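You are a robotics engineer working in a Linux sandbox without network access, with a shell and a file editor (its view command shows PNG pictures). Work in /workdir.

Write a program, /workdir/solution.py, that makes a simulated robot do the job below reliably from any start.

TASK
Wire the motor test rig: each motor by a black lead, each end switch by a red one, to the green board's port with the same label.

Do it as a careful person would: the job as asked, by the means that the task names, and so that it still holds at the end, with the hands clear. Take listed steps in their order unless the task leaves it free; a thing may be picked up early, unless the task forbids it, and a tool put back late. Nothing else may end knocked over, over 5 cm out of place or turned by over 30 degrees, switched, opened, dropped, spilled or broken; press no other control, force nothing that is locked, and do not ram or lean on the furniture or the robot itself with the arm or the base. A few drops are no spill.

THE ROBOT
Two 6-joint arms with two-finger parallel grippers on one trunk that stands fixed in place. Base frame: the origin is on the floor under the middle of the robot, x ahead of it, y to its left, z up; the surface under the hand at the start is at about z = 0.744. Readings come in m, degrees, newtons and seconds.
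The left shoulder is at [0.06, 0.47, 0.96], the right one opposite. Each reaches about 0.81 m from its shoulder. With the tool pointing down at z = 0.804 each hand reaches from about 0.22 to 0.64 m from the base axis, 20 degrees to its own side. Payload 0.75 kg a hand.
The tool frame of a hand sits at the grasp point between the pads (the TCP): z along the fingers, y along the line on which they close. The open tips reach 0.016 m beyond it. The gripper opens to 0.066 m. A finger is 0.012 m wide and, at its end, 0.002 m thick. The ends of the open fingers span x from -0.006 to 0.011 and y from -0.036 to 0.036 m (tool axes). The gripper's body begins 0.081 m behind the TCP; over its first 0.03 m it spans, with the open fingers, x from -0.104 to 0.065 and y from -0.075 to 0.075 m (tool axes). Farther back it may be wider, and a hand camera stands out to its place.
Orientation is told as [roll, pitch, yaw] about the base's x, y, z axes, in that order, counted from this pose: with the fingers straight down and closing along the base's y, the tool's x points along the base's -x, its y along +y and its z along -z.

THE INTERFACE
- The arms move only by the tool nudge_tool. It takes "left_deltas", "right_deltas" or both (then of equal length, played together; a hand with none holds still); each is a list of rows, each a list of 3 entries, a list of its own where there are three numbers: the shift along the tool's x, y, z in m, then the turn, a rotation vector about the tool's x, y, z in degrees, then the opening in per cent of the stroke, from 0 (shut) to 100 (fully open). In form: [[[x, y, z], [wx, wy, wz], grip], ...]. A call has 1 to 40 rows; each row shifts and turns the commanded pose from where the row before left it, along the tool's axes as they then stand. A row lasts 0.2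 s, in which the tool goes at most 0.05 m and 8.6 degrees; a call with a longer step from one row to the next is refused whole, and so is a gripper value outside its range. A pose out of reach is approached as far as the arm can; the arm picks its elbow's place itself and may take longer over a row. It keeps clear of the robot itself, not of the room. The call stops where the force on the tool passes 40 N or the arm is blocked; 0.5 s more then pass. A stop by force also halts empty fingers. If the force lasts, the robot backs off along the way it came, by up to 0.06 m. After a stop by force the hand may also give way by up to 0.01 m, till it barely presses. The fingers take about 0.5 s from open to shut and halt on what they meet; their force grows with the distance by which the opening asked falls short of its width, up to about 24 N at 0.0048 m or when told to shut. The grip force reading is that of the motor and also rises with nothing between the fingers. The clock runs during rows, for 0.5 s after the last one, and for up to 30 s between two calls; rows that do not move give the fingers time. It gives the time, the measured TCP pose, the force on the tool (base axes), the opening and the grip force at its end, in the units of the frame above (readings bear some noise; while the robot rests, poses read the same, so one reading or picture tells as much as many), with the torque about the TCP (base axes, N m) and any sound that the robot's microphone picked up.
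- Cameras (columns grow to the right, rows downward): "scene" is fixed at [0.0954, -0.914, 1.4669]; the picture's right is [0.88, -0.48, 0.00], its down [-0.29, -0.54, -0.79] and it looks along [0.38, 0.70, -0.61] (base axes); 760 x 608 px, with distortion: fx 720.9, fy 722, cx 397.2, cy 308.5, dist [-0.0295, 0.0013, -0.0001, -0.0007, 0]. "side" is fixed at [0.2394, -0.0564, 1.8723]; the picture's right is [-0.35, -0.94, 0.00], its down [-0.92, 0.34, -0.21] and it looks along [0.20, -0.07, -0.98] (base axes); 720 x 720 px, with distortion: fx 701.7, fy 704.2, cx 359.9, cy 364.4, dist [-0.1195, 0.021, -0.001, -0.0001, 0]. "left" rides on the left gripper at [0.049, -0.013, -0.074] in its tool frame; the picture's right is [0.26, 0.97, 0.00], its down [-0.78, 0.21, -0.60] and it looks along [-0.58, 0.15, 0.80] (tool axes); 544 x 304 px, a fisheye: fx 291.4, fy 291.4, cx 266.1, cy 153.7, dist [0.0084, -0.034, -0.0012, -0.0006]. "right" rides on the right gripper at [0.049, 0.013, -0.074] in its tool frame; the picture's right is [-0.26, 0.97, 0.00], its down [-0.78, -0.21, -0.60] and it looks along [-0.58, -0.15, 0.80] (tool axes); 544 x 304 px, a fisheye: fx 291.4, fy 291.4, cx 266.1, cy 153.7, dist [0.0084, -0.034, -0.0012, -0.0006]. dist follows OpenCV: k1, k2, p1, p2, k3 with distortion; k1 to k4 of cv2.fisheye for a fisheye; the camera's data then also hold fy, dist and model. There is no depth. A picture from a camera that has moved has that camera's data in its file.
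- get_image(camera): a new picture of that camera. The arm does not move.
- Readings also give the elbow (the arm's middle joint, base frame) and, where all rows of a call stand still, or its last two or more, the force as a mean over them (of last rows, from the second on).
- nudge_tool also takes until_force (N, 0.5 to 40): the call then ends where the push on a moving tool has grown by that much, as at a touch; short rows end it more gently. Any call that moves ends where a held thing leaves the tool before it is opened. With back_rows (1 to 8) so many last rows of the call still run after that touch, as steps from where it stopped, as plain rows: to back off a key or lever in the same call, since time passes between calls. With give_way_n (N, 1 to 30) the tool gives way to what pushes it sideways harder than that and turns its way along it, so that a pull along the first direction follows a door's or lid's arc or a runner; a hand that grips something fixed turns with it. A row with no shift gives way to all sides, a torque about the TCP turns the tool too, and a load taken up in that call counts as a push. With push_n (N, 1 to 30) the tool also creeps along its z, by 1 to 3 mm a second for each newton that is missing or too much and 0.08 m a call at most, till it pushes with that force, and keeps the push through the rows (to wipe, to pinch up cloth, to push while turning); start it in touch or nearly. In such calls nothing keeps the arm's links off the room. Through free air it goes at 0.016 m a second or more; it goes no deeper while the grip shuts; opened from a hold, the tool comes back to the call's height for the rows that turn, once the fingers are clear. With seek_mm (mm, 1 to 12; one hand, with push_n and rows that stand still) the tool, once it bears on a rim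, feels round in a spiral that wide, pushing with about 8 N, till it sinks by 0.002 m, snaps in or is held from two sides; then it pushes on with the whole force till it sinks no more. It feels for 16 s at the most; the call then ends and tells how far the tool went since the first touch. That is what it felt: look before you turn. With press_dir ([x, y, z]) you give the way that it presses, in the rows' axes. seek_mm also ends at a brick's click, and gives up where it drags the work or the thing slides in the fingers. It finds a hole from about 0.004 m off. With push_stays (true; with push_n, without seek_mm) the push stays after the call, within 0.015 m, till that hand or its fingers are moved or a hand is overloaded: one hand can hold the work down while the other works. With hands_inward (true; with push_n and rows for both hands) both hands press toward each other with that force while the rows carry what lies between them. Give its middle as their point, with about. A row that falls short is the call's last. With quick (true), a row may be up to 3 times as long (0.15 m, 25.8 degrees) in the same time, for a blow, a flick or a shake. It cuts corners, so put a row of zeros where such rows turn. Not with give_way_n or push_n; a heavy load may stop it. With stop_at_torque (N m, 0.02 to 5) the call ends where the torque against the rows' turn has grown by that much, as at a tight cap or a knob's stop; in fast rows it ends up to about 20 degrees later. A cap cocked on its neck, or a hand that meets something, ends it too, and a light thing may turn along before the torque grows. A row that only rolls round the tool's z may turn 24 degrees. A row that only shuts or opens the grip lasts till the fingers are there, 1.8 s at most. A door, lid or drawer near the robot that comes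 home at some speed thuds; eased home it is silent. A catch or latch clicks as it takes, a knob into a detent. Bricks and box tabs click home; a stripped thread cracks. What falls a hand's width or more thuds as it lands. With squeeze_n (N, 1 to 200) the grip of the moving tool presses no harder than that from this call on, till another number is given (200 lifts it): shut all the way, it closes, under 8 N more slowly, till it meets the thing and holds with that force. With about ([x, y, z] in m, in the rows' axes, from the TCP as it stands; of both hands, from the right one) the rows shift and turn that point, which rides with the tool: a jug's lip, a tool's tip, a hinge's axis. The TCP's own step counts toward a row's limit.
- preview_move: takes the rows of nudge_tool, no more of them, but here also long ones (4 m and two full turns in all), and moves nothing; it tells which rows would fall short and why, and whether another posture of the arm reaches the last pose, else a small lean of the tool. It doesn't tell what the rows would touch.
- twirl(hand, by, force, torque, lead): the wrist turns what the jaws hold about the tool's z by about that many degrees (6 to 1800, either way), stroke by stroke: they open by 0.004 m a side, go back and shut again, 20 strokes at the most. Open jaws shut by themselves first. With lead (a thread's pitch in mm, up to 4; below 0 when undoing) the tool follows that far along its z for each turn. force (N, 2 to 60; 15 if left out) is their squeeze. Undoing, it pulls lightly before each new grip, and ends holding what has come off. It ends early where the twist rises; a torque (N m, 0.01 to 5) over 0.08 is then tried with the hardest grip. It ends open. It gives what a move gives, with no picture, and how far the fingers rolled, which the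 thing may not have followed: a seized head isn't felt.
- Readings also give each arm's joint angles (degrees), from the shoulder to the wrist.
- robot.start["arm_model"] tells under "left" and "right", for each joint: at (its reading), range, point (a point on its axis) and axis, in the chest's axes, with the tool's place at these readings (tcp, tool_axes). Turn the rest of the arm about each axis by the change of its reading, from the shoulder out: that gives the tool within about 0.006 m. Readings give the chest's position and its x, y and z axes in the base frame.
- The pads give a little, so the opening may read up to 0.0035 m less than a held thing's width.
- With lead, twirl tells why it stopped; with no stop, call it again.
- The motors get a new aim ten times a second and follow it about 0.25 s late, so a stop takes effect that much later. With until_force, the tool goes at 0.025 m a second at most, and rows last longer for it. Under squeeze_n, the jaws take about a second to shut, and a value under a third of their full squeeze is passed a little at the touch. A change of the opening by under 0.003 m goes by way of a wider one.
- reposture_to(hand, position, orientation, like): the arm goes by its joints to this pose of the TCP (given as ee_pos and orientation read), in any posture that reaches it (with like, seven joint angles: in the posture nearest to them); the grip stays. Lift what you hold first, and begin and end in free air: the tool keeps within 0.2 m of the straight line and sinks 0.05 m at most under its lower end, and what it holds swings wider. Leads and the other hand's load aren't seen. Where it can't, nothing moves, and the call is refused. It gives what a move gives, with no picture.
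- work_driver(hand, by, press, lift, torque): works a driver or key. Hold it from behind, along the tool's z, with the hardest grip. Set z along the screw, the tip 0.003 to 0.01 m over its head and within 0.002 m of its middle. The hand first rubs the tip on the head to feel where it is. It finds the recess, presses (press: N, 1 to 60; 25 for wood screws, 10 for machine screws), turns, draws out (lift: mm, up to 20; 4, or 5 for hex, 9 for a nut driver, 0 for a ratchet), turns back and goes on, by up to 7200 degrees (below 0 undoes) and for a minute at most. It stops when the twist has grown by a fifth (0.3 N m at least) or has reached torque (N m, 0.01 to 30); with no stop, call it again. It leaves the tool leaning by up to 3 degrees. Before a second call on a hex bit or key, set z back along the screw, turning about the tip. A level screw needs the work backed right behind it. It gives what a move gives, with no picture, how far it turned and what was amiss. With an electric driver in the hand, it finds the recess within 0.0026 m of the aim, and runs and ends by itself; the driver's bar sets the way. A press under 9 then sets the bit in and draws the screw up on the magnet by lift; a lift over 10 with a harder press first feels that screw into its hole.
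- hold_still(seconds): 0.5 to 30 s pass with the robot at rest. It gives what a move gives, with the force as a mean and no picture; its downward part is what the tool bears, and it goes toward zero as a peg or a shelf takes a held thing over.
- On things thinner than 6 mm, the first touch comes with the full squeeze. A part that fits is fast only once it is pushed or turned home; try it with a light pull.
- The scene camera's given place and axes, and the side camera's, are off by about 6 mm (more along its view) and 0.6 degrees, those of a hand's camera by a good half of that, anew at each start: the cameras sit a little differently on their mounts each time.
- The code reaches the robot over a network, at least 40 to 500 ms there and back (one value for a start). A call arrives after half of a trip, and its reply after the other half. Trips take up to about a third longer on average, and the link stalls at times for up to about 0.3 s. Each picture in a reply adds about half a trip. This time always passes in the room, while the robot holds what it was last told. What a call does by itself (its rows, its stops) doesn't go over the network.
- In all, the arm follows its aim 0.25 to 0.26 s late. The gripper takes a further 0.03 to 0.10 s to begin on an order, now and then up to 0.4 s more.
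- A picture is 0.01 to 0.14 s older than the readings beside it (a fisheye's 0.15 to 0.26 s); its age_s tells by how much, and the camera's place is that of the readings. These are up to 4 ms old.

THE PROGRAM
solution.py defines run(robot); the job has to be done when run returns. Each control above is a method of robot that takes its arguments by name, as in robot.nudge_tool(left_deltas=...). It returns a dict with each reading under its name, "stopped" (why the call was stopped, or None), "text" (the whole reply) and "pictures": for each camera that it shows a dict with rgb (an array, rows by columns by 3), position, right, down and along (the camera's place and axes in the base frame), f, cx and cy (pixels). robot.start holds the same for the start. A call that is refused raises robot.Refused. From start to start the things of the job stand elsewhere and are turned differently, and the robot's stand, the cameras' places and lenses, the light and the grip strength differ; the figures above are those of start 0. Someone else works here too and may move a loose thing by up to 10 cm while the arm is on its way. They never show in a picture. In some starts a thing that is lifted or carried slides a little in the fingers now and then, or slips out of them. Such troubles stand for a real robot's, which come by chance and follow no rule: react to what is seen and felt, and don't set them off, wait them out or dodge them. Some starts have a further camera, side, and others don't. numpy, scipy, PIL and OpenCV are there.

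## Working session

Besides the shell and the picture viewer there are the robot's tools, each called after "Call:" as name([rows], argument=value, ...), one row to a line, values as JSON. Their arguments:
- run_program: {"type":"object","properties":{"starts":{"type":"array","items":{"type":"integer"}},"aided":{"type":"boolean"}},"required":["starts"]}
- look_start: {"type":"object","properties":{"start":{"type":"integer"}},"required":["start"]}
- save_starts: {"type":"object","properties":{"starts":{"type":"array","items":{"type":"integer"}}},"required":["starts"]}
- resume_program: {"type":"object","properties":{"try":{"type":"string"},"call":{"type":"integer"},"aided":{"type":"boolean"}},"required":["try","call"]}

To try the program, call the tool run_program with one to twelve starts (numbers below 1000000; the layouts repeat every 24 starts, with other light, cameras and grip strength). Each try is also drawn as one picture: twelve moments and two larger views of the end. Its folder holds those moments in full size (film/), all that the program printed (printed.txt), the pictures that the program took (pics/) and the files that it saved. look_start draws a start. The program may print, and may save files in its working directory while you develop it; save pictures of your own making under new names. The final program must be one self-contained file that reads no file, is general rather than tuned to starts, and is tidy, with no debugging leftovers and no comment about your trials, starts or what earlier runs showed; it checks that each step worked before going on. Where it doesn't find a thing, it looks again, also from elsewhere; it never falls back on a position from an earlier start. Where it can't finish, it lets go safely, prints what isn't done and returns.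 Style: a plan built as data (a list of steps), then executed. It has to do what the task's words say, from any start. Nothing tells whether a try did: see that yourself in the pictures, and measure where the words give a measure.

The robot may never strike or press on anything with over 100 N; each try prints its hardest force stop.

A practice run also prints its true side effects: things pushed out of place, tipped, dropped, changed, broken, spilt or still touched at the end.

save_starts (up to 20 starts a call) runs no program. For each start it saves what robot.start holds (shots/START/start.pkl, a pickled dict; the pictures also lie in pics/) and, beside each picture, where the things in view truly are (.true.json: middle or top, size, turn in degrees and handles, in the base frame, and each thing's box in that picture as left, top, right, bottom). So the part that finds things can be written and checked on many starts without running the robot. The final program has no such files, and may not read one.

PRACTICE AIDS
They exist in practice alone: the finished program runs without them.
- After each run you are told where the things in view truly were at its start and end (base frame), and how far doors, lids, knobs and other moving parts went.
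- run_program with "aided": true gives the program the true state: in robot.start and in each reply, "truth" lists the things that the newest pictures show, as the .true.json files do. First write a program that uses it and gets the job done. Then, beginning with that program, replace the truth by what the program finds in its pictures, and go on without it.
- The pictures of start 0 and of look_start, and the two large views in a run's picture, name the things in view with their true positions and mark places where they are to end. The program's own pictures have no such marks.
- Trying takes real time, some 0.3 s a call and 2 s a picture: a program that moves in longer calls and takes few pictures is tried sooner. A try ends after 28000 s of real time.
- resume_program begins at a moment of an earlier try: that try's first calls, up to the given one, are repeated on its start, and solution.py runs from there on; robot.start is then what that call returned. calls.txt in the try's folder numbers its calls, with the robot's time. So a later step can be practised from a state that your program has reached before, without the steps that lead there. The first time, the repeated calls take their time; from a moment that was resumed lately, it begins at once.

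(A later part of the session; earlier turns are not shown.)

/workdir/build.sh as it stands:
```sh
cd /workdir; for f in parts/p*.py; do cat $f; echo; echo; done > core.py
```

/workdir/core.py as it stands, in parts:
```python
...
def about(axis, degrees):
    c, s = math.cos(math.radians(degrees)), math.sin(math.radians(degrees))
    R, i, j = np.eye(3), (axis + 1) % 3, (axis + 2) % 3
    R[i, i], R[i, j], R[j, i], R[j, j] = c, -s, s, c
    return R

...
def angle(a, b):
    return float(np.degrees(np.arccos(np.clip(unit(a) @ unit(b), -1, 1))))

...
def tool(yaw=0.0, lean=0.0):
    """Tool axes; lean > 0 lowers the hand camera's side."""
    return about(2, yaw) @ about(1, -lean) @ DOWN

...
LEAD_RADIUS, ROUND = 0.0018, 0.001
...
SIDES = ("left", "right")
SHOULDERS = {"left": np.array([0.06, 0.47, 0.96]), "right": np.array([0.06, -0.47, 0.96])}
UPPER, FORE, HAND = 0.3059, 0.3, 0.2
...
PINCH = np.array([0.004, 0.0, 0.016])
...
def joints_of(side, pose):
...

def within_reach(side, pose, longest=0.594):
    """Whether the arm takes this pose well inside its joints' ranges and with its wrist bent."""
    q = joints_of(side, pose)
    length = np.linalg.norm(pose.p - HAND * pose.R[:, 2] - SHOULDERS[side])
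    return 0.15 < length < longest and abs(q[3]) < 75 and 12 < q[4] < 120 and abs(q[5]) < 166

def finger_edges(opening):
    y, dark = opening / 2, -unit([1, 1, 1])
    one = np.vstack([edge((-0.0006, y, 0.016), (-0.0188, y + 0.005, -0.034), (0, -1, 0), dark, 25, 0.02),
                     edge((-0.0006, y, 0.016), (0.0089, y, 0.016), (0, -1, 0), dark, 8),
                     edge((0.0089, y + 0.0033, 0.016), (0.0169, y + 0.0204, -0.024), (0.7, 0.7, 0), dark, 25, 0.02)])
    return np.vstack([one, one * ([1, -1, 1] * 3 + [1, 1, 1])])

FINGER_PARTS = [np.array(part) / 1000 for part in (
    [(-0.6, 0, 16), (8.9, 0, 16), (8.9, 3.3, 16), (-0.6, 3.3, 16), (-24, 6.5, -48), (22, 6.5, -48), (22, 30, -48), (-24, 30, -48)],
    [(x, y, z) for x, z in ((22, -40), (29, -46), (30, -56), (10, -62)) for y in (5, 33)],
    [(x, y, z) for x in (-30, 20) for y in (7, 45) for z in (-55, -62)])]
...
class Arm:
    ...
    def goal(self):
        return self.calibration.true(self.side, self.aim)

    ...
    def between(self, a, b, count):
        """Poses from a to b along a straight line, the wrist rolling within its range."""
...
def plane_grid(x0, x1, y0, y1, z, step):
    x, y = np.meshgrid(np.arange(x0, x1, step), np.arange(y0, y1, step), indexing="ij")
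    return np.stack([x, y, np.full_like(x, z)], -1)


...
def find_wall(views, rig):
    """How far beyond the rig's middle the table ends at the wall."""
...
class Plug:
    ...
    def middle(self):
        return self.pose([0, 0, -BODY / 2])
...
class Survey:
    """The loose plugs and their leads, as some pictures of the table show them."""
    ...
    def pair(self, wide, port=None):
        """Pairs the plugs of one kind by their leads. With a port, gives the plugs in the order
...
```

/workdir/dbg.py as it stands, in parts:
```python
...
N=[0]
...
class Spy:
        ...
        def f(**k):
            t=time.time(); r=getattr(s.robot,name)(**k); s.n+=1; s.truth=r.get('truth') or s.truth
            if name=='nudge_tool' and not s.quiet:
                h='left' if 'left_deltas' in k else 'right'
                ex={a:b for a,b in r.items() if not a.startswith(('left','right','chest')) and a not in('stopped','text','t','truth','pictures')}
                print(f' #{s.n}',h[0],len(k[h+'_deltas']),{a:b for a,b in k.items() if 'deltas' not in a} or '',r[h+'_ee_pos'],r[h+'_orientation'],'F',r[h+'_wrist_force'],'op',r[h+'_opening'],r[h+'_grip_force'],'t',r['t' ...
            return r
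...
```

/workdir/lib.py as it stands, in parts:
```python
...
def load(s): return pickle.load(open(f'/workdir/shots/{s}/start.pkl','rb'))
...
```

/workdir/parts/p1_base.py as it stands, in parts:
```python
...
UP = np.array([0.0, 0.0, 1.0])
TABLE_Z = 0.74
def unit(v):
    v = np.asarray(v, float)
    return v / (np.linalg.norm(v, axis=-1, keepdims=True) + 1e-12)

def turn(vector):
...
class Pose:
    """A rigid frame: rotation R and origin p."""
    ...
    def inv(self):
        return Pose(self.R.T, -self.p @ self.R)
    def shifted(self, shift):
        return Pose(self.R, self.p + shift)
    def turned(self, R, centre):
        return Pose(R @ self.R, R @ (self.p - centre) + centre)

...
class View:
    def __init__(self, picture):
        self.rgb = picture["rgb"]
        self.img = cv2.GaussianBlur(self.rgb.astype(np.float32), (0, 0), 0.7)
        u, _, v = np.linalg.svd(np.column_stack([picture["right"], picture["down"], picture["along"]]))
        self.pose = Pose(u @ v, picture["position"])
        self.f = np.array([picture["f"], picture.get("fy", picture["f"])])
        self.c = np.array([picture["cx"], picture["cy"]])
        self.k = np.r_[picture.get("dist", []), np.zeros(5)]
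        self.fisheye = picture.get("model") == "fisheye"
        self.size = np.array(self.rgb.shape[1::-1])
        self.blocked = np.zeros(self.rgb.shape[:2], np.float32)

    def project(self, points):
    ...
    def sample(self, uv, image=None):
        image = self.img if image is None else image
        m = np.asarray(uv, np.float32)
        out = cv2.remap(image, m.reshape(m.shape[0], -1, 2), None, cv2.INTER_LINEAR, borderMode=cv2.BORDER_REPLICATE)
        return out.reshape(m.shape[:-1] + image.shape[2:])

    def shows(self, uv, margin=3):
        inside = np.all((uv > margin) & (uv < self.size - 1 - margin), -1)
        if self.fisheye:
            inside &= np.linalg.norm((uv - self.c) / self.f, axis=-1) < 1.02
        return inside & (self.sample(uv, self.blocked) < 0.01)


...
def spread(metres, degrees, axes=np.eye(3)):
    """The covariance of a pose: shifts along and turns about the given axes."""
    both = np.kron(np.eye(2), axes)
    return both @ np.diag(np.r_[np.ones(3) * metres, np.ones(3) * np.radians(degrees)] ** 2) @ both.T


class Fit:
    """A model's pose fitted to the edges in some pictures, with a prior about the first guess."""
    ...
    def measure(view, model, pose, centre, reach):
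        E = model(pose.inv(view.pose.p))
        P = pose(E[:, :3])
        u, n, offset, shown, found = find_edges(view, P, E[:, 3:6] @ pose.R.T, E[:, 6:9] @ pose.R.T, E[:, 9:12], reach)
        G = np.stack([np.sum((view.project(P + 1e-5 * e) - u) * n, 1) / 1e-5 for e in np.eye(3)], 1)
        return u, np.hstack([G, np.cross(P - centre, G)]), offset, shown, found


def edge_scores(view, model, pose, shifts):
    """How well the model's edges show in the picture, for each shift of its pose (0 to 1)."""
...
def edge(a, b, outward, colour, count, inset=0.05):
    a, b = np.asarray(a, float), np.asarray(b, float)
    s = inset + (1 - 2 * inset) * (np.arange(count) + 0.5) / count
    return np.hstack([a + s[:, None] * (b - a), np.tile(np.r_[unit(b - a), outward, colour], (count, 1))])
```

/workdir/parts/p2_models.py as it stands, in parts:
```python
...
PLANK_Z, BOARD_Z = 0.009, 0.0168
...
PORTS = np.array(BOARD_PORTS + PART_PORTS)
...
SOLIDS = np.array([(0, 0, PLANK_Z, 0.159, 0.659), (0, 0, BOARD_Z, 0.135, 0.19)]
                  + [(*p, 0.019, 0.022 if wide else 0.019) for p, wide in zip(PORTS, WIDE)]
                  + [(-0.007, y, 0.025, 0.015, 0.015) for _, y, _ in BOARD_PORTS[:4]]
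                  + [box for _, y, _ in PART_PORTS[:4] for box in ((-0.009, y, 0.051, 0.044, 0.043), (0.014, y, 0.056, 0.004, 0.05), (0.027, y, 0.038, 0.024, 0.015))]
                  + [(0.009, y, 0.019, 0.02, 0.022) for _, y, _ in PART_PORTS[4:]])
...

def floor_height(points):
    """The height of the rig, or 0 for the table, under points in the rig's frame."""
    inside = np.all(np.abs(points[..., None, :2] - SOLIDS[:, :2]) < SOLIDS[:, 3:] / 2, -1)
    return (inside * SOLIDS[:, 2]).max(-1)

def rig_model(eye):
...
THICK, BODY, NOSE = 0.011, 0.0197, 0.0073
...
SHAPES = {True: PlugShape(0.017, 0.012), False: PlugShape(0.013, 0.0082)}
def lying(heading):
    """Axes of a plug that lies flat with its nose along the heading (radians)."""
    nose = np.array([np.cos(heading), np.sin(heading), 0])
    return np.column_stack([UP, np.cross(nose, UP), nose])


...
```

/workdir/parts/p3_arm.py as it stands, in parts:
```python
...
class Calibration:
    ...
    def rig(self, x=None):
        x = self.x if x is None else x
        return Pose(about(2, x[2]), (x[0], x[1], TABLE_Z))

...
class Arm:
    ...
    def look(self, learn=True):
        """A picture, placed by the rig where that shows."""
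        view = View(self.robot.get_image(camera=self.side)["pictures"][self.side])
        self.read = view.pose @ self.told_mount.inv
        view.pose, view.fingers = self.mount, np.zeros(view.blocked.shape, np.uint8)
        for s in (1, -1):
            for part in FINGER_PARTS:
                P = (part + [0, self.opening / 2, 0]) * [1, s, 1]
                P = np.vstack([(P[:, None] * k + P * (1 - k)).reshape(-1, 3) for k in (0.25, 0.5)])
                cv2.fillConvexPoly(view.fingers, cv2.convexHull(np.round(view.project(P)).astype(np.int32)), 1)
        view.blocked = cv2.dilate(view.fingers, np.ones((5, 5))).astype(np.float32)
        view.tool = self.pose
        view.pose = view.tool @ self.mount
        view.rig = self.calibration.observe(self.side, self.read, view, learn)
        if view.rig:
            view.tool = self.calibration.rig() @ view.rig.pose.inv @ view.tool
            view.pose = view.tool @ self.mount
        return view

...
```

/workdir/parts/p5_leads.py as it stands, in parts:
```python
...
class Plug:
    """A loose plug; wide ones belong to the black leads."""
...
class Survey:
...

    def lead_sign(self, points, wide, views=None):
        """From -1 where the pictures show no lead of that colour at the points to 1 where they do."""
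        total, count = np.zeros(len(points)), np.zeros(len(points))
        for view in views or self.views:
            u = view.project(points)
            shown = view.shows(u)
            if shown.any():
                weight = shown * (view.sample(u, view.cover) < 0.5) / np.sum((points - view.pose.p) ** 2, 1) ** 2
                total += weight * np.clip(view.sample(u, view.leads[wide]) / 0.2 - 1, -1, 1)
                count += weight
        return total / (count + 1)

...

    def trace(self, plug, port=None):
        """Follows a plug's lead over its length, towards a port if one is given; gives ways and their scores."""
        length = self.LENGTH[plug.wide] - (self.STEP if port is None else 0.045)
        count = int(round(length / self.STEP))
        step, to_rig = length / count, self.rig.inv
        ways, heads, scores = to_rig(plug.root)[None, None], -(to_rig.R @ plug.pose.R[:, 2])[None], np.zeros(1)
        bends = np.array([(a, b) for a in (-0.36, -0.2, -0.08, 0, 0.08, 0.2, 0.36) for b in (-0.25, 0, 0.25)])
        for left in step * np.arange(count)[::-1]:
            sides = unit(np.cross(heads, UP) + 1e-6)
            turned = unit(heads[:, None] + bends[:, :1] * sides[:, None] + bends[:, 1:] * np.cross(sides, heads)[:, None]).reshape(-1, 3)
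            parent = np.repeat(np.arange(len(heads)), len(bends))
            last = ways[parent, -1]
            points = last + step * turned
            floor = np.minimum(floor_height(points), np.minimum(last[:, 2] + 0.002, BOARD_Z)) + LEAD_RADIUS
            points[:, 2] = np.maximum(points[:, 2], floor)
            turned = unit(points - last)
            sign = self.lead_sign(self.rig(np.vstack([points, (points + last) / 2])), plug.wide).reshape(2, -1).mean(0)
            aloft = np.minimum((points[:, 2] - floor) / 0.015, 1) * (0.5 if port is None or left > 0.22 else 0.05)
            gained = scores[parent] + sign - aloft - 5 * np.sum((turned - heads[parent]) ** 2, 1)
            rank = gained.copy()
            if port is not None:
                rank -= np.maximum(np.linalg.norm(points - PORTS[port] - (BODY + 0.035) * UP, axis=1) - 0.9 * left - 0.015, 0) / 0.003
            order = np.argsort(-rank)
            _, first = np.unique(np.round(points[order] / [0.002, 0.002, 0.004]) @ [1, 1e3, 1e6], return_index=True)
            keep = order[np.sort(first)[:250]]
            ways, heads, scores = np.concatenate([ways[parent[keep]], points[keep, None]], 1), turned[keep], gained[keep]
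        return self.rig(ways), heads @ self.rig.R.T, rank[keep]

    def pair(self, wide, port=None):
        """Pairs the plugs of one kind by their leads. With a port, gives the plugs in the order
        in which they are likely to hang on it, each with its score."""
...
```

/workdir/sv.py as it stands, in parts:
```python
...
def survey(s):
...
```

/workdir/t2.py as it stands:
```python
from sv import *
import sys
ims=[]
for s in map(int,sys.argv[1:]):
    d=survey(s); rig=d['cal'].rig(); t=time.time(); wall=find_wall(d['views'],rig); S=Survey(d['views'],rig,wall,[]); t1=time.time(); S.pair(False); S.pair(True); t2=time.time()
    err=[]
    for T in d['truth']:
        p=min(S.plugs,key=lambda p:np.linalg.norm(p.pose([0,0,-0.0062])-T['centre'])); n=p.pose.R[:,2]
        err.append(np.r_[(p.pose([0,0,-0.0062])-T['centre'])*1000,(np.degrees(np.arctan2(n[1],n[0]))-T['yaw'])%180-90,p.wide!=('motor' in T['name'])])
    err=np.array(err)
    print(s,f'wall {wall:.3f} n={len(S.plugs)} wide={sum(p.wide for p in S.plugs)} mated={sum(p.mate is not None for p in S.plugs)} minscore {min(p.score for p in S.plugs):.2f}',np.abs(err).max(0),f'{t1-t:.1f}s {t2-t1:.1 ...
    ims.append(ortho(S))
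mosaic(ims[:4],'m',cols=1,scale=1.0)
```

View /workdir/v/m.png

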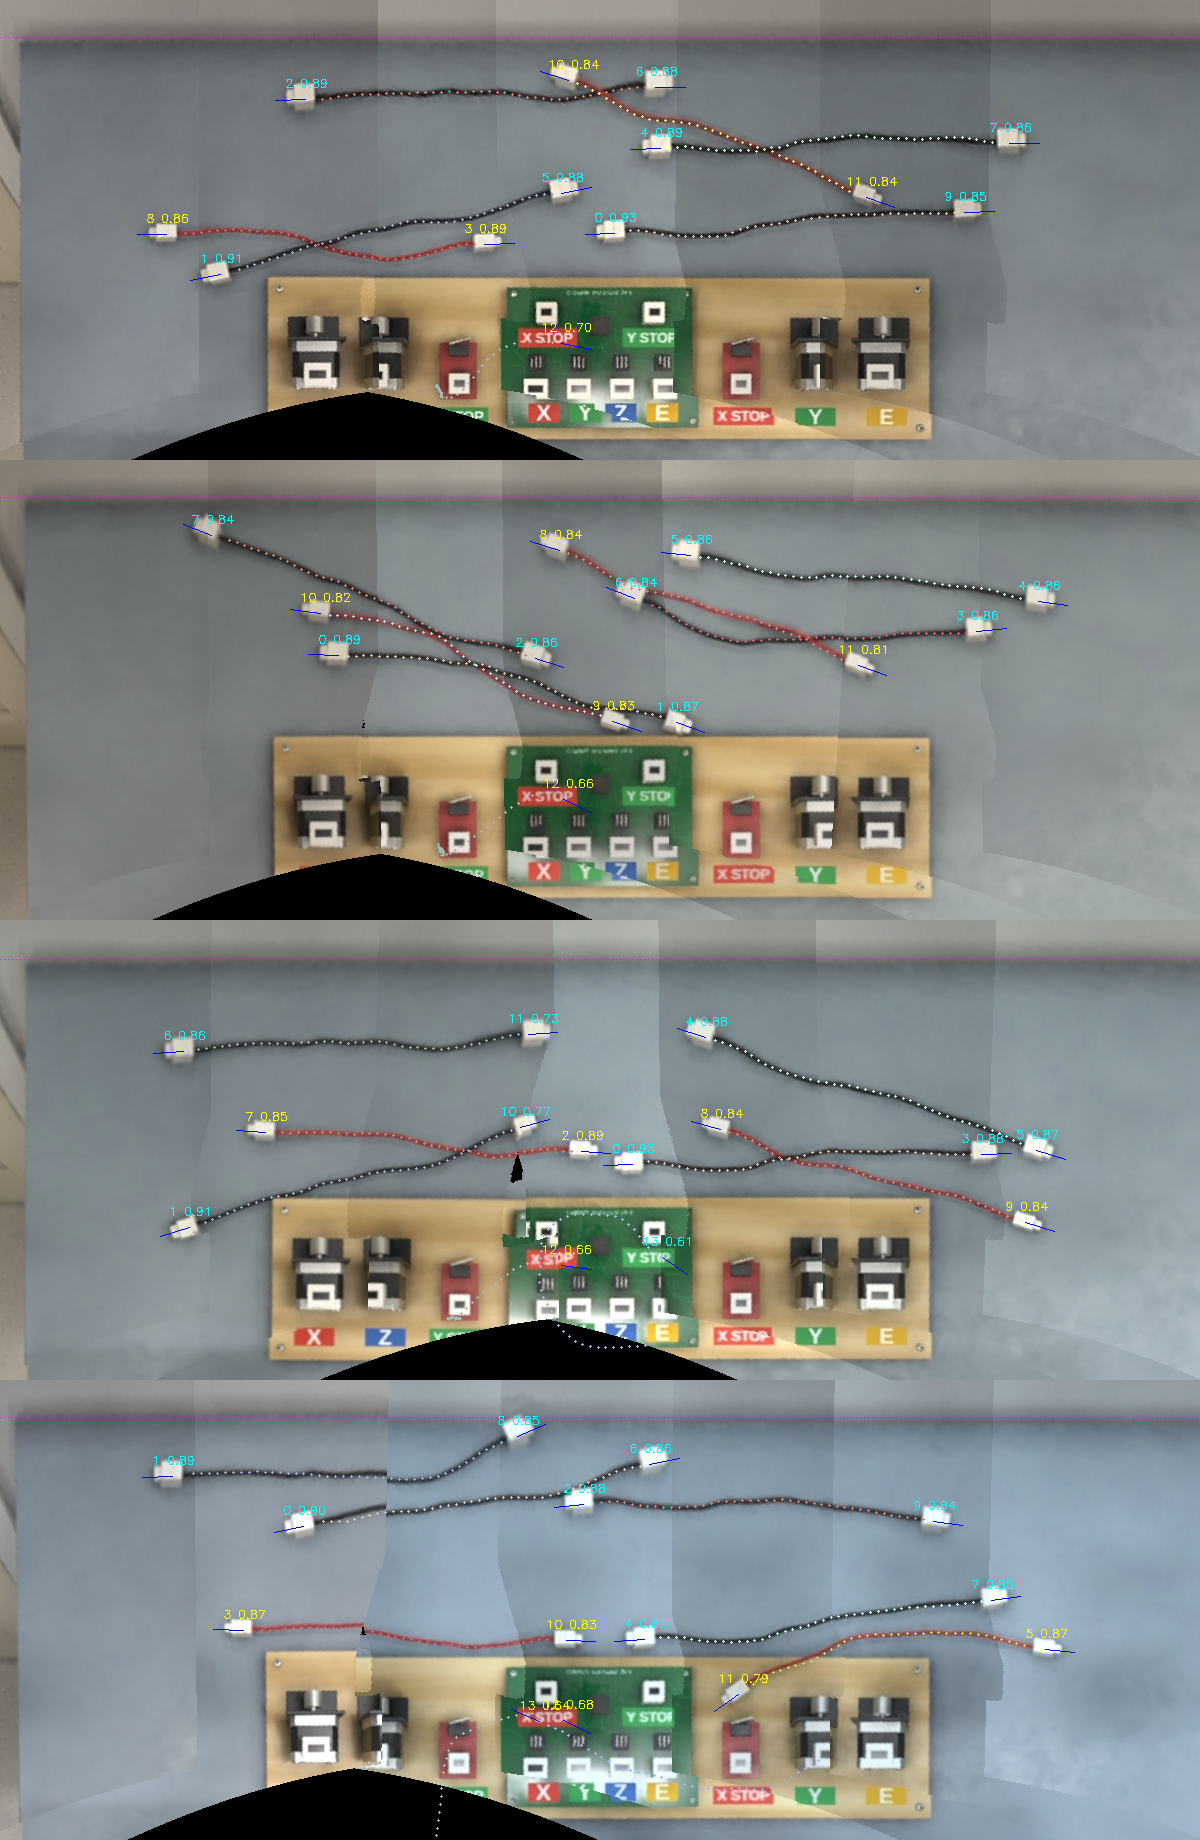

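```bash
cd /workdir && python - <<'EOF'
s=open('parts/p1_base.py').read()
s=s.replace('''    return v / (np.linalg.norm(v, axis=-1, keepdims=True) + 1e-12)
''','''    return v / (np.sqrt((v * v).sum(-1, keepdims=True)) + 1e-12)

def cross(a, b):
    a, b = np.asarray(a, float), np.asarray(b, float)
    return a[..., [1, 2, 0]] * b[..., [2, 0, 1]] - a[..., [2, 0, 1]] * b[..., [1, 2, 0]]
''')
s=s.replace('''    s = inset + (1 - 2 * inset) * (np.arange(count) + 0.5) / count
    return np.hstack([a + s[:, None] * (b - a), np.tile(np.r_[unit(b - a), outward, colour], (count, 1))])''','''    E, s = np.empty((count, 12)), inset + (1 - 2 * inset) * (np.arange(count) + 0.5) / count
    E[:, :3], E[:, 3:6], E[:, 6:9], E[:, 9:] = a + s[:, None] * (b - a), unit(b - a), outward, colour
    return E''')
s=s.replace('''        inside = np.all((uv > margin) & (uv < self.size - 1 - margin), -1)
        if self.fisheye:
            inside &= np.linalg.norm((uv - self.c) / self.f, axis=-1) < 1.02
        return inside & (self.sample(uv, self.blocked) < 0.01)''','''        return self.sample(uv, self.blocked) < 0.01''').replace("def shows(self, uv, margin=3):","def shows(self, uv):")
s=s.replace('''        self.blocked = np.zeros(self.rgb.shape[:2], np.float32)
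''','''        self.rim = np.pad(np.zeros(self.size[::-1] - 6, np.float32), 3, constant_values=1)
        if self.fisheye:
            rows, columns = np.indices(self.rim.shape)
            self.rim[np.hypot(columns - self.c[0], rows - self.c[1]) > 1.02 * self.f[0]] = 1
        self.blocked = self.rim
''')
open('parts/p1_base.py','w').write(s)
s=open('parts/p3_arm.py').read()
s=s.replace("view.blocked = cv2.dilate(view.fingers, np.ones((5, 5))).astype(np.float32)","view.blocked = np.maximum(view.rim, cv2.dilate(view.fingers, np.ones((5, 5))))")
open('parts/p3_arm.py','w').write(s)
s=open('parts/p2_models.py').read()
s=s.replace('''def floor_height(points):
    """The height of the rig, or 0 for the table, under points in the rig's frame."""
    inside = np.all(np.abs(points[..., None, :2] - SOLIDS[:, :2]) < SOLIDS[:, 3:] / 2, -1)
    return (inside * SOLIDS[:, 2]).max(-1)
''','''def rig_heights():
    heights = np.zeros((200, 700))
    for x, y, z, a, b in SOLIDS[np.argsort(SOLIDS[:, 2])] * 1000:
        heights[round(x - a / 2) + 100:round(x + a / 2) + 100, round(y - b / 2) + 350:round(y + b / 2) + 350] = z / 1000
    return heights

HEIGHTS = rig_heights()

def floor_height(points):
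    """The height of the rig, or 0 for the table, under points in the rig's frame."""
    return HEIGHTS[np.clip(points[..., 0] * 1000 + 100, 0, 199).astype(int), np.clip(points[..., 1] * 1000 + 350, 0, 699).astype(int)]
''')
open('parts/p2_models.py','w').write(s)
s=open('parts/p5_leads.py').read()
a=s.index("    def lead_sign"); b=s.index("    def trace")
s=s[:a]+'''    def lead_sign(self, points, wide):
        """From -1 where the pictures show no lead of that colour at the points to 1 where they do."""
        total, count = np.zeros(len(points)), np.zeros(len(points))
        for view in self.views:
            if view.shows(view.project(points[::max(len(points) // 60, 1)])).any():
                u, away = view.project(points), points - view.pose.p
                weight = view.shows(u) * (view.sample(u, view.cover) < 0.5) / np.einsum("ij,ij->i", away, away) ** 2
                total += weight * np.clip(view.sample(u, view.leads[wide]) / 0.2 - 1, -1, 1)
                count += weight
        return total / (count + 1)

    def plug_at(self, spot):
        """The plug that explains a white spot best, or None."""
        star = np.array([(1, 0, 0), (-1, 0, 0), (0, 1, 0), (0, -1, 0), (0, 0, 0)])
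        shares = [view.shows(view.project(spot + 0.014 * star)).mean() - np.linalg.norm(spot - view.pose.p) for view in self.views]
        views = [self.views[i] for i in np.argsort(shares)[::-1][:2] if shares[i] > max(shares) - 0.15]
        light = views[0].sample(views[0].project(spot + plane_grid(-0.003, 0.0031, -0.003, 0.0031, 0, 0.001))).min(-1)
        if np.percentile(light, 10) < 0.68 * light.max():
            return None
        spot = np.r_[spot[:2], TABLE_Z + min(floor_height(self.rig.inv(spot)), BOARD_Z) + THICK / 2]
        headings, guesses = np.radians(np.arange(0, 360, 10)), []
        tails = spot - np.arange(0.015, 0.034, 0.002)[:, None] * np.array([lying(h)[:, 2] for h in headings])[:, None]
        shifts = plane_grid(-0.006, 0.0061, -0.006, 0.0061, 0, 0.0015).reshape(-1, 3)
        for wide in (True, False):
            signs = self.lead_sign(tails.reshape(-1, 3), wide).reshape(len(headings), -1).mean(1)
            leads = [i for i in np.argsort(-signs) if signs[i] > -0.6 and signs[i] >= max(signs[i - 1], signs[(i + 1) % 36])]
            for heading in (headings[i] + off for i in leads[:4] for off in (-0.3, 0, 0.3)):
                pose = Pose(lying(heading), spot + 0.008 * lying(heading)[:, 2])
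                scores = np.mean([edge_scores(view, SHAPES[wide], pose, shifts) for view in views], 0)
                guesses.append((scores.max(), wide, pose.shifted(shifts[scores.argmax()])))
        plugs = []
        for _, wide, pose in sorted(guesses, key=lambda guess: -guess[0])[:4]:
            fit = Fit(views, SHAPES[wide], pose, spread([0.001, 0.002, 0.002], [10, 3, 3], pose.R), (3, 2, 2), pose([0, 0, -0.008]))
            stubs = [fit.pose([(-0.1 * s, bend * s, -BODY - s) for s in np.arange(0.004, 0.021, 0.002)]) for bend in np.arange(-0.3, 0.31, 0.1)]
            stub = self.lead_sign(np.vstack(stubs), wide).reshape(len(stubs), -1).mean(1).max()
            plugs.append(Plug(fit.pose, wide, fit.score + 0.08 * stub))
        return max(plugs, key=lambda plug: plug.score, default=None)

'''+s[b:]
a=s.index("            sign = self.lead_sign(self.rig(np.vstack"); b=s.index("        return self.rig(ways)")
s=s[:a]+'''            aloft = np.minimum((points[:, 2] - floor) / 0.015, 1) * (0.5 if port is None or left > 0.22 else 0.05)
            gained = scores[parent] - aloft - 5 * np.sum((turned - heads[parent]) ** 2, 1)
            short = np.zeros(len(points))
            if port is not None:
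                short = np.maximum(np.linalg.norm(points - PORTS[port] - (BODY + 0.035) * UP, axis=1) - 0.9 * left - 0.015, 0) / 0.003
            order = np.argsort(short - gained)
            _, first = np.unique(np.round(points[order] / [0.0015, 0.0015, 0.003]) @ [1, 1e3, 1e6], return_index=True)
            keep = order[first]
            probes = self.rig(np.vstack([points[keep], (points[keep] + last[keep]) / 2]))
            gained[keep] += self.lead_sign(probes, plug.wide).reshape(2, -1).mean(0)
            keep = keep[np.argsort((short - gained)[keep])[:200]]
            ways, heads, scores = np.concatenate([ways[parent[keep]], points[keep, None]], 1), turned[keep], gained[keep]
'''+s[b:].replace("rank[keep]","scores - short[keep]")
open('parts/p5_leads.py','w').write(s)
EOF
sed -i 's/np\.cross(/cross(/g' parts/*.py
sed -i "s/for v,_ in d\['views'\]: v.img=\(.*\)$/for v,_ in d['views']:\n        v.img=\1; v.rim=View(dict(rgb=v.rgb,right=[1,0,0],down=[0,1,0],along=[0,0,1],position=[0,0,0],f=v.f[0],cx=v.c[0],cy=v.c[1],model='fisheye')).rim; v.blocked=np.maximum(v.blocked,v.rim)/" sv.py
sh build.sh; (timeout 550 python t2.py 0 1 2 6 10 11 > /tmp/a.txt &  timeout 550 python t2.py 3 4 5 7 8 9 > /tmp/b.txt; wait); cat /tmp/a.txt /tmp/b.txt
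```

```text
0 wall 0.322 n=12 wide=8 mated=12 minscore 0.84 [3.4 4.3 1.2 1.9 0. ] 6.2s 2.7s 24 [38.  37.5 36.8 33.8  0.2 -0.7]
1 wall 0.322 n=12 wide=8 mated=12 minscore 0.81 [9.6 9.1 1.9 1.9 0. ] 7.8s 2.5s 24 [36.4 35.7 34.6 32.8  8.3  4.6]
2 wall 0.320 n=12 wide=8 mated=12 minscore 0.73 [3.1 4.1 1.1 2.3 0. ] 6.8s 2.8s 24 [37.5 37.2 36.5 36.2  6.8  5.9]
6 wall 0.322 n=12 wide=8 mated=12 minscore 0.79 [7.  3.4 1.1 2.9 0. ] 8.2s 2.7s 24 [ 37.3  37.2  28.6  27.1 -12.2 -15.7]
10 wall 0.322 n=12 wide=8 mated=12 minscore 0.73 [6.3 1.8 1.8 2.2 0. ] 6.9s 2.7s 24 [38.  36.7 36.7 36.5 13.2 12.8]
11 wall 0.320 n=12 wide=8 mated=12 minscore 0.85 [9.1 3.1 1.5 2.2 0. ] 6.3s 1.9s 24 [38.3 37.8 37.6 36.7 11.1 10.9]
3 wall 0.322 n=12 wide=8 mated=12 minscore 0.78 [2.7 6.  0.9 2.9 0. ] 5.8s 2.0s 24 [37.8 36.2 35.8 33.3 30.3 24.6]
4 wall 0.320 n=13 wide=8 mated=12 minscore 0.67 [2.5 3.7 1.4 1.9 0. ] 7.9s 2.7s 24 [37.7 36.9 34.2 33.3 -3.5 -6.1]
5 wall 0.322 n=12 wide=8 mated=12 minscore 0.77 [3.7 6.6 1.2 1.6 0. ] 7.8s 2.7s 24 [37.8 35.2 30.  29.8 -2.7 -2.8]
7 wall 0.322 n=12 wide=8 mated=12 minscore 0.72 [7.1 7.2 0.8 3.1 0. ] 7.9s 2.6s 24 [ 37.4  35.8  35.8  34.5 -11.8 -11.9]
8 wall 0.322 n=12 wide=8 mated=12 minscore 0.74 [6.4 5.5 1.  3.  0. ] 6.3s 2.3s 24 [37.  36.1 35.8 35.  30.6 24.3]
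9 wall 0.322 n=13 wide=8 mated=12 minscore 0.68 [4.4 2.4 1.3 3.2 0. ] 6.2s 2.2s 24 [37.5 36.8 36.8 36.   1.4 -0.2]
```

```bash
cd /workdir
cat > parts/p6_room.py <<'EOF'
# ---------------------------------------------------------------- room for the hands
HAND_BOXES = [(-0.104, -0.03, 0.033, -0.16, -0.081), (-0.035, 0.03, 0.075, -0.111, -0.081),
              (0.03, 0.068, 0.026, -0.111, -0.06), (-0.04, 0.04, 0.04, -0.24, -0.111)]
HAND_POINTS = np.array([(x, y, z) for x0, x1, half, z0, z1 in HAND_BOXES for z in (z0, z1)
                        for x in np.linspace(x0, x1, 5) for y in np.linspace(-half, half, int(half / 0.009) + 1)])
FINGER_POINTS = np.vstack([FINGER_PARTS[0][:4] * (1 - s) + FINGER_PARTS[0][4:] * s for s in (0, 0.05, 0.1, 0.17, 0.25, 0.35, 0.5, 0.7, 1)]
                          + FINGER_PARTS[1:])
PLUG_POINTS = np.array([(THICK / 2, y, z) for y in np.linspace(-0.007, 0.007, 4) for z in np.linspace(-0.018, -0.001, 5)]
                       + [(0.0025, y, 0.006) for y in (-0.004, 0.004)])


def finger_points(gap):
    one = FINGER_POINTS + [0, gap / 2, 0]
    return np.vstack([one, one * [1, -1, 1]])


class Grasp:
    """A way to take a plug. A straight one holds it fit for plugging in; any other serves to move it."""
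    def __init__(self, lean, twist, roll, spare, straight, back_to_front=False):
        self.twist, self.spare, self.straight = twist, spare, straight
        self.R = lying(0).T @ about(0, roll) @ tool(twist + (0 if back_to_front else 180), lean)
        self.pinch = np.array([-0.0015, 0, -0.014 if straight else -0.0105])
        self.cost = abs(roll) / 8 + (0.014 - spare) * 150 + (abs(lean + 28) / 8 + abs(twist) / 7 if straight else abs(lean) / 40 + abs(twist) / 20)

    def pose(self, plug):
        return plug.pose @ Pose(self.R, self.pinch - self.R @ PINCH)

    def gap(self, plug):
        return SHAPES[plug.wide].width + self.spare + 0.02 * abs(math.sin(math.radians(self.twist)))


STRAIGHT_GRASPS = sorted((Grasp(lean, twist, roll, spare, True) for lean in (-34, -31, -28, -25, -22) for twist in (-10, 0, 10)
                          for roll in (-12, -6, 0, 6, 12) for spare in (0.014, 0.008)), key=lambda grasp: grasp.cost)
MOVING_GRASPS = sorted((Grasp(lean, twist, roll, spare, False, back) for lean in (-33, -20, 0, 20, 36) for twist in (-48, -35, -20, 0, 20, 35, 48)
                        for roll in (-14, 0, 14) for spare in (0.014, 0.008) for back in (False, True)), key=lambda grasp: grasp.cost)


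class Room:
    """What the hands must keep clear of: the wall, the rig with its wiring, and the loose leads."""
    CELL, CORNER = 0.002, np.array([-0.16, -0.44])

    def __init__(self, rig, wall, filled, plugs):
        self.rig, self.wall, self.plugs = rig, wall, plugs
        grid = plane_grid(self.CORNER[0], -self.CORNER[0], self.CORNER[1], -self.CORNER[1], 0, self.CELL)
        hard, soft = floor_height(grid).astype(np.float32), np.zeros(grid.shape[:2], np.float32)
        for port in filled:
            x, y = np.moveaxis(np.abs(grid[..., :2] - PORTS[port, :2]), -1, 0)
            hard[(x < 0.007) & (y < 0.01)] = PORTS[port, 2] + BODY + 0.006
            soft = np.maximum(soft, ((x < 0.11) & (y < 0.14) & (grid[..., 0] > -0.07)) * np.float32(PORTS[port, 2] + 0.07))
        grow = lambda heights, cells: cv2.dilate(heights, cv2.getStructuringElement(cv2.MORPH_ELLIPSE, (2 * cells + 1,) * 2))
        self.near, self.far = grow(hard, 1), np.maximum(grow(hard, 4), THICK)
        self.aloft = np.maximum(grow(np.maximum(hard + 0.01, soft), 9), 0.022)

    def clearance(self, points, heights):
        """The least height of the points above a map."""
        P = self.rig.inv(points)
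        i, j = np.clip((P[:, :2] - self.CORNER) / self.CELL + 0.5, 0, np.array(heights.shape) - 1).astype(int).T
        return float(np.min(P[:, 2] - heights[i, j]))

    def off_wall(self, pose):
        return self.wall - self.rig.inv(pose(np.vstack([HAND_POINTS, finger_points(0.04)])))[:, 0].max()

    def fits(self, pose):
        return self.off_wall(pose) > 0.007 and self.clearance(pose(HAND_POINTS), self.far) > 0.004

    def loose_points(self, but=None):
        """Points on the tops of the loose plugs and of their leads."""
        plugs = [plug for plug in self.plugs if plug is not but]
        leads = [plug.lead for plug in plugs if but is None or plug is not but.mate]
        leads = [lead[:-1] + s * np.diff(lead, axis=0) + LEAD_RADIUS * UP for lead in leads for s in (0, 0.33, 0.67)]
        return [np.vstack([np.zeros((0, 3))] + part) for part in ([plug.pose(PLUG_POINTS) for plug in plugs], leads)]

    @staticmethod
    def crowding(pose, gap, loose):
        """The cost of what lies under or between the fingers."""
        cost = 0.0
        for points, price in zip(loose, (7, 4)):
            x, y, z = pose.inv(points).T
            depth = PINCH[2] - z
            outside = np.max([-depth, -0.0006 - 0.36 * depth - x, x - 0.0089 - 0.2 * depth, np.abs(y) - gap / 2 - 0.0033 - 0.43 * depth], 0)
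            cost += price * np.clip(1 - outside.min(initial=1) / 0.005, 0, 1.5)
        return cost

    def grasp_pose(self, side, plug, grasp):
        """The hand's pose for that grasp, or None where it has no room or is out of reach."""
        pose = grasp.pose(plug)
        if not within_reach(side, pose):
            return None
        lift = max(0.0005 - self.clearance(pose(finger_points(grasp.gap(plug))), self.near), 0)
        pose = pose.shifted(lift * UP)
        return pose if lift < (0.0035 if grasp.straight else 0.0055) and self.fits(pose) else None

    def best_grasp(self, sides, plug, grasps):
        """The cheapest of the grasps: its cost, the side and the grasp."""
        best, loose = (np.inf, None, None), self.loose_points(plug)
        sides = [side for side in sides if np.linalg.norm(plug.middle - SHOULDERS[side]) < 0.8]
        for grasp in grasps:
            for side in sides if grasp.cost < best[0] else ():
                pose = self.grasp_pose(side, plug, grasp)
                if pose:
                    cost = grasp.cost + self.crowding(pose, grasp.gap(plug), loose) + 200 * max(0.015 - self.off_wall(pose), 0)
                    cost += 400 * (pose.p[2] - grasp.pose(plug).p[2]) + 30 * max(stretch(side, pose) - 0.57, 0)
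                    best = min(best, (cost, side, grasp), key=lambda option: option[0])
        return best

    def way(self, arm, goal, load):
        """Poses that lead straight up, over all that stands between, and straight down to the goal."""
        start = arm.goal
        roll = abs(joints_of(arm.side, start)[5] - joints_of(arm.side, goal)[5])
        count = int(max(np.linalg.norm(goal.p - start.p) / 0.025, roll / 7.5, angle(start.R[:, 2], goal.R[:, 2]) / 7.5)) + 1
        poses = [start] + arm.between(start, goal, count)
        points = np.vstack([HAND_POINTS, finger_points(arm.opening), load])
        for i, pose in enumerate(poses):
            margin = min(0.025, self.off_wall(start) + 0.01 * i, self.off_wall(goal) + 0.01 * (count - i))
            poses[i] = pose.shifted(self.rig.R[:, 0] * min(self.off_wall(pose) - margin, 0))
        heights = [pose.p[2] + max(-self.clearance(pose(points), self.aloft), 0) for pose in poses]
        for i, pose in enumerate(poses):
            pose = pose.shifted((max(h - 0.012 * max(abs(i - j) - 1, 0) for j, h in enumerate(heights)) - pose.p[2]) * UP)
            for _ in range(12):
                q = joints_of(arm.side, pose)
                inward = unit((SHOULDERS[arm.side] - pose.p + HAND * pose.R[:, 2]) * [1, 1, 0])
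                pose = pose.shifted(max(stretch(arm.side, pose) - 0.598, 0) * inward + 0.008 * UP * (q[4] < 12 or abs(q[3]) > 75))
            poses[i] = pose
        return poses + [goal]
EOF
python - <<'EOF'
s=open('/workdir/parts/p3_arm.py').read()
a=s.index("def within_reach"); b=s.index("def finger_edges")
s=s[:a]+'''def stretch(side, pose):
    return float(np.linalg.norm(pose.p - HAND * pose.R[:, 2] - SHOULDERS[side]))

def within_reach(side, pose, longest=0.594):
    """Whether the arm takes this pose well inside its joints' ranges and with its wrist bent."""
    if not 0.15 < stretch(side, pose) < longest:
        return False
    q = joints_of(side, pose)
    return abs(q[3]) < 75 and 12 < q[4] < 120 and abs(q[5]) < 166

'''+s[b:]
open('/workdir/parts/p3_arm.py','w').write(s)
EOF
sh build.sh; cat > t4.py <<'EOF'
from sv import *
import sys
for s in map(int,sys.argv[1:]):
    f=f'/tmp/S{s}.pkl'
    if not os.path.exists(f):
        d=survey(s); rig=d['cal'].rig(); wall=find_wall(d['views'],rig); S=Survey(d['views'],rig,wall,[]); S.pair(False); S.pair(True); pickle.dump((rig,wall,S.plugs),open(f,'wb'))
    rig,wall,plugs=pickle.load(open(f,'rb')); R=Room(rig,wall,[],plugs); t=time.time(); out=[]
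    for p in plugs:
        if p.mate and p.middle[1]>p.mate.middle[1]:
            o=''
            for q in (p,p.mate):
                a=R.best_grasp(SIDES,q,STRAIGHT_GRASPS); b=R.best_grasp(SIDES,q,MOVING_GRASPS) if a[0]>4 else (0,'-')
                o+=f"({q.middle[0]:.2f},{q.middle[1]:+.2f}) {str(a[1])[0]}{a[0]:.0f}/{str(b[1])[0]}{b[0]:.0f} "
            out.append(('B ' if p.wide else 'r ')+o)
    print(s,f'{time.time()-t:.1f}s',' | '.join(out),flush=True)
EOF
(python t4.py 0 1 2 6 10 11 > /tmp/a.txt &  python t4.py 3 4 5 7 8 9 > /tmp/b.txt; wait); cat /tmp/a.txt /tmp/b.txt
```

```text
0 0.3s B (0.45,-0.20) r0/-0 (0.47,-0.55) r0/-0  | B (0.41,+0.20) l0/-0 (0.49,-0.15) r1/-0  | B (0.59,+0.11) Ninf/l3 (0.60,-0.24) Ninf/r4  | B (0.54,-0.24) r0/-0 (0.54,-0.59) r0/-0  | r (0.45,+0.25) l0/-0 (0.44,-0.07) l0/-0  | r (0.61,-0.15) r10/r6 (0.49,-0.45) r1/-0 
1 0.6s B (0.54,+0.03) r2/-0 (0.47,-0.31) r1/-0  | B (0.63,-0.33) r3/-0 (0.59,-0.67) r0/-0  | B (0.59,-0.27) r3/-0 (0.56,-0.61) r0/-0  | B (0.66,+0.15) Ninf/l6 (0.53,-0.17) Ninf/r1  | r (0.64,-0.19) r3/-0 (0.52,-0.49) r0/-0  | r (0.58,+0.05) Ninf/l2 (0.47,-0.25) r4/r2 
2 0.1s B (0.44,-0.16) r0/-0 (0.45,-0.51) r0/-0  | B (0.37,+0.28) l0/-0 (0.48,-0.05) l1/-0  | B (0.57,-0.24) r0/-0 (0.45,-0.57) r0/-0  | B (0.55,+0.29) l1/-0 (0.57,-0.06) Ninf/r2  | r (0.47,-0.25) r0/-0 (0.38,-0.56) r0/-0  | r (0.47,+0.20) l0/-0 (0.45,-0.11) r1/-0 
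6 0.2s B (0.54,+0.12) Ninf/l0 (0.60,-0.23) r5/r3  | B (0.59,+0.25) l6/l3 (0.63,-0.10) Ninf/Ninf  | B (0.56,-0.16) r2/-0 (0.54,-0.51) r0/-0  | r (0.44,+0.18) l0/-0 (0.42,-0.15) r1/-0  | B (0.42,-0.22) r1/-0 (0.46,-0.57) r0/-0  | r (0.37,-0.32) r0/-0 (0.41,-0.63) r0/-0 
10 0.3s B (0.41,+0.33) l0/-0 (0.47,-0.02) l0/-0  | B (0.50,-0.24) r0/-0 (0.43,-0.58) r0/-0  | B (0.55,-0.24) r0/-0 (0.49,-0.58) r0/-0  | r (0.46,-0.19) r0/-0 (0.43,-0.51) r4/-0  | B (0.56,+0.25) l2/-0 (0.62,-0.10) Ninf/Ninf  | r (0.46,+0.24) l0/-0 (0.42,-0.08) Ninf/r3 
11 0.3s B (0.52,+0.46) l0/-0 (0.48,+0.11) l0/-0  | B (0.59,+0.39) l4/-0 (0.50,+0.05) l0/-0  | r (0.45,-0.02) r0/-0 (0.42,-0.34) r0/-0  | r (0.43,+0.35) l0/-0 (0.42,+0.03) l0/-0  | B (0.56,+0.07) Ninf/l2 (0.62,-0.28) Ninf/r7  | B (0.52,-0.08) r0/-0 (0.44,-0.42) r0/-0 
3 0.8s B (0.54,-0.05) r0/-0 (0.58,-0.40) r3/-0  | B (0.53,+0.32) l0/-0 (0.58,-0.02) l4/-0  | B (0.61,+0.29) Ninf/l6 (0.50,-0.04) l1/-0  | r (0.46,-0.16) r5/r3 (0.42,-0.47) r0/-0  | r (0.42,+0.34) l0/-0 (0.46,+0.02) l0/-0  | B (0.41,-0.02) Ninf/l4 (0.51,-0.36) r0/-0 
4 0.7s B (0.44,-0.02) r0/-0 (0.48,-0.37) r0/-0  | B (0.55,-0.05) r2/-0 (0.60,-0.40) Ninf/r3  | B (0.50,+0.38) l0/-0 (0.53,+0.03) l0/-0  | B (0.49,+0.48) l0/-0 (0.42,+0.13) Ninf/l3  | r (0.46,-0.09) r5/r3 (0.43,-0.41) r0/-0  | r (0.44,+0.44) l0/-0 (0.48,+0.12) l0/-0 
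5 0.3s B (0.56,+0.12) Ninf/l3 (0.52,-0.23) r0/-0  | B (0.57,+0.21) l4/-0 (0.57,-0.13) Ninf/r0  | B (0.61,-0.25) r0/-0 (0.58,-0.60) r0/-0  | B (0.47,-0.17) Ninf/r3 (0.57,-0.51) r0/-0  | r (0.55,-0.26) r0/-0 (0.47,-0.56) r0/-0  | r (0.52,+0.17) l2/-0 (0.53,-0.15) Ninf/r2 
7 0.4s B (0.52,-0.13) r0/-0 (0.47,-0.48) r0/-0  | B (0.50,+0.36) l0/-0 (0.48,+0.01) l1/-0  | B (0.55,+0.18) l6/l0 (0.59,-0.16) Ninf/r4  | r (0.46,+0.33) l0/-0 (0.45,+0.01) l1/-0  | B (0.60,-0.01) r7/r6 (0.54,-0.35) r0/-0  | r (0.42,-0.01) r3/-0 (0.42,-0.33) Ninf/r2 
8 0.2s B (0.49,+0.36) l0/-0 (0.59,+0.03) l4/l2  | B (0.52,+0.01) r0/-0 (0.54,-0.35) r0/-0  | B (0.61,+0.32) l3/-0 (0.47,+0.02) l0/-0  | B (0.48,-0.04) r0/-0 (0.50,-0.39) r0/-0  | r (0.40,+0.37) l0/-0 (0.43,+0.06) l0/-0  | r (0.43,-0.06) r0/-0 (0.42,-0.38) r0/-0 
9 0.3s B (0.51,+0.26) l0/-0 (0.49,-0.09) l4/-0  | B (0.60,+0.21) l6/l3 (0.55,-0.13) Ninf/r0  | B (0.48,-0.16) r0/-0 (0.48,-0.51) r0/-0  | B (0.55,-0.22) r0/-0 (0.59,-0.57) r3/-0  | r (0.37,+0.26) l0/-0 (0.45,-0.05) l0/-0  | r (0.42,-0.21) Ninf/r3 (0.44,-0.53) r0/-0 
```

```bash
cd /workdir && cat runs/013_start0/solution.py; cut -c1-200 runs/013_start0/printed.txt | grep -v TRUE | head -32
```

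```text
import sys; sys.path.insert(0,'/workdir')
from dbg import *
def run(robot):
    r=Spy(robot); cal,mount,aim,held=pickle.load(open('/workdir/st1.pkl','rb')); a=Arm(r,'right',cal); a.mount=mount; a.aim=aim; a.adrift=False; a.grip=0
    log=[]
    def see(tag):
        v=a.look(learn=False); print(tag,'pinch in rig',cal.rig().inv(v.tool(PINCH))*1000); r.plugs(a.read.p,0.05); log.append((tag,v,truth_plug(r,a.read.p)))
    rig=cal.rig(); tip=held([0,0,NOSE]); R=rig.R@tool(0,20)
    a.settle(Pose(R,rig([0.086,-0.12,0.006])-R@tip),tries=2); see('over')
    down=lambda:(a.aim.R.T@-UP).tolist()
    a.go(rest=8,push_n=2,press_dir=down()); see('touch')
    a.shift([-0.009,0,0],step=0.003,rest=1); see('corner')
    a.go(squeeze_n=5,rest=2)
    for dx,dz in((4,3),(4,2.5),(4,1.5),(3,1),(3,0.5),(3,0)):
        a.shift([-dx/1000,0,dz/1000],step=0.002,rest=1); see('piv')
    a.go(squeeze_n=200,rest=3); see('hard')
    a.shift([0.008,0,0.004],[0,0,0.05],rest=1); see('up')
    pickle.dump(log,open('log.pkl','wb'))
 #1 r 6  [0.426, -0.3025, 0.7792] [0.7, -19.5, -0.3] F [1.0, 0.8, 0.0] op 0.016 24.3 t 27.1  
over pinch in rig [ 103.5 -120.4   22.7]
 #3 r 8 {'push_n': 2, 'press_dir': [0.34593744469573795, -0.020804690489449808, 0.938026891518053]} [0.4269, -0.3024, 0.7742] [0.9, -20.0, -0.4] F [0.6, 0.4, 1.3] op 0.016 24.1 t 29.8  
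touch pinch in rig [ 104.6 -119.8   18. ]
 #5 r 5  [0.423, -0.3051, 0.7723] [1.1, -20.1, -1.0] F [4.3, 1.2, 2.4] op 0.016 23.6 t 31.8  
corner pinch in rig [ 101.2 -122.5   16.2]
 #7 r 2 {'squeeze_n': 5} [0.4223, -0.3047, 0.7721] [1.2, -20.0, -1.2] F [4.5, 1.0, 3.4] op 0.0167 6.7 t 33.2  
 #8 r 4  [0.418, -0.3063, 0.7732] [1.2, -19.9, -1.3] F [5.3, 1.8, -1.4] op 0.0167 6.2 t 34.7  
piv pinch in rig [  96.1 -123.6   17. ]
 #10 r 4  [0.413, -0.3071, 0.7751] [1.1, -19.8, -1.3] F [4.3, 0.7, -1.3] op 0.0168 3.9 t 37.0  
piv pinch in rig [  91.1 -124.5   19.2]
 #12 r 4  [0.409, -0.3071, 0.7767] [1.0, -19.9, -1.4] F [4.6, 1.2, -0.8] op 0.0168 4.9 t 38.9  
piv pinch in rig [  87.2 -124.7   20.8]
 #14 r 3  [0.4057, -0.3072, 0.7774] [1.0, -19.8, -1.4] F [3.4, 0.9, -0.8] op 0.0168 4.7 t 40.5  
piv pinch in rig [  84.  -124.8   21.4]
 #16 r 3  [0.4025, -0.3074, 0.778] [0.9, -19.8, -1.3] F [3.8, 1.9, -0.4] op 0.0168 4.6 t 42.1  
piv pinch in rig [  81.  -125.    21.7]
 #18 r 3  [0.4002, -0.3073, 0.7781] [1.0, -19.9, -1.5] F [3.3, 1.0, 0.1] op 0.0168 4.6 t 43.8  
piv pinch in rig [  78.6 -125.    22. ]
 #20 r 3 {'squeeze_n': 200} [0.4, -0.3073, 0.7782] [0.8, -19.9, -1.2] F [4.8, 0.7, -1.2] op 0.0159 24.3 t 45.4  
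hard pinch in rig [  78.5 -125.2   22. ]
 #22 r 4  [0.3983, -0.3089, 0.8262] [0.1, -18.7, -1.1] F [0.4, 0.5, -2.4] op 0.0159 23.8 t 47.2  
up pinch in rig [  76.4 -127.5   70.3]
```

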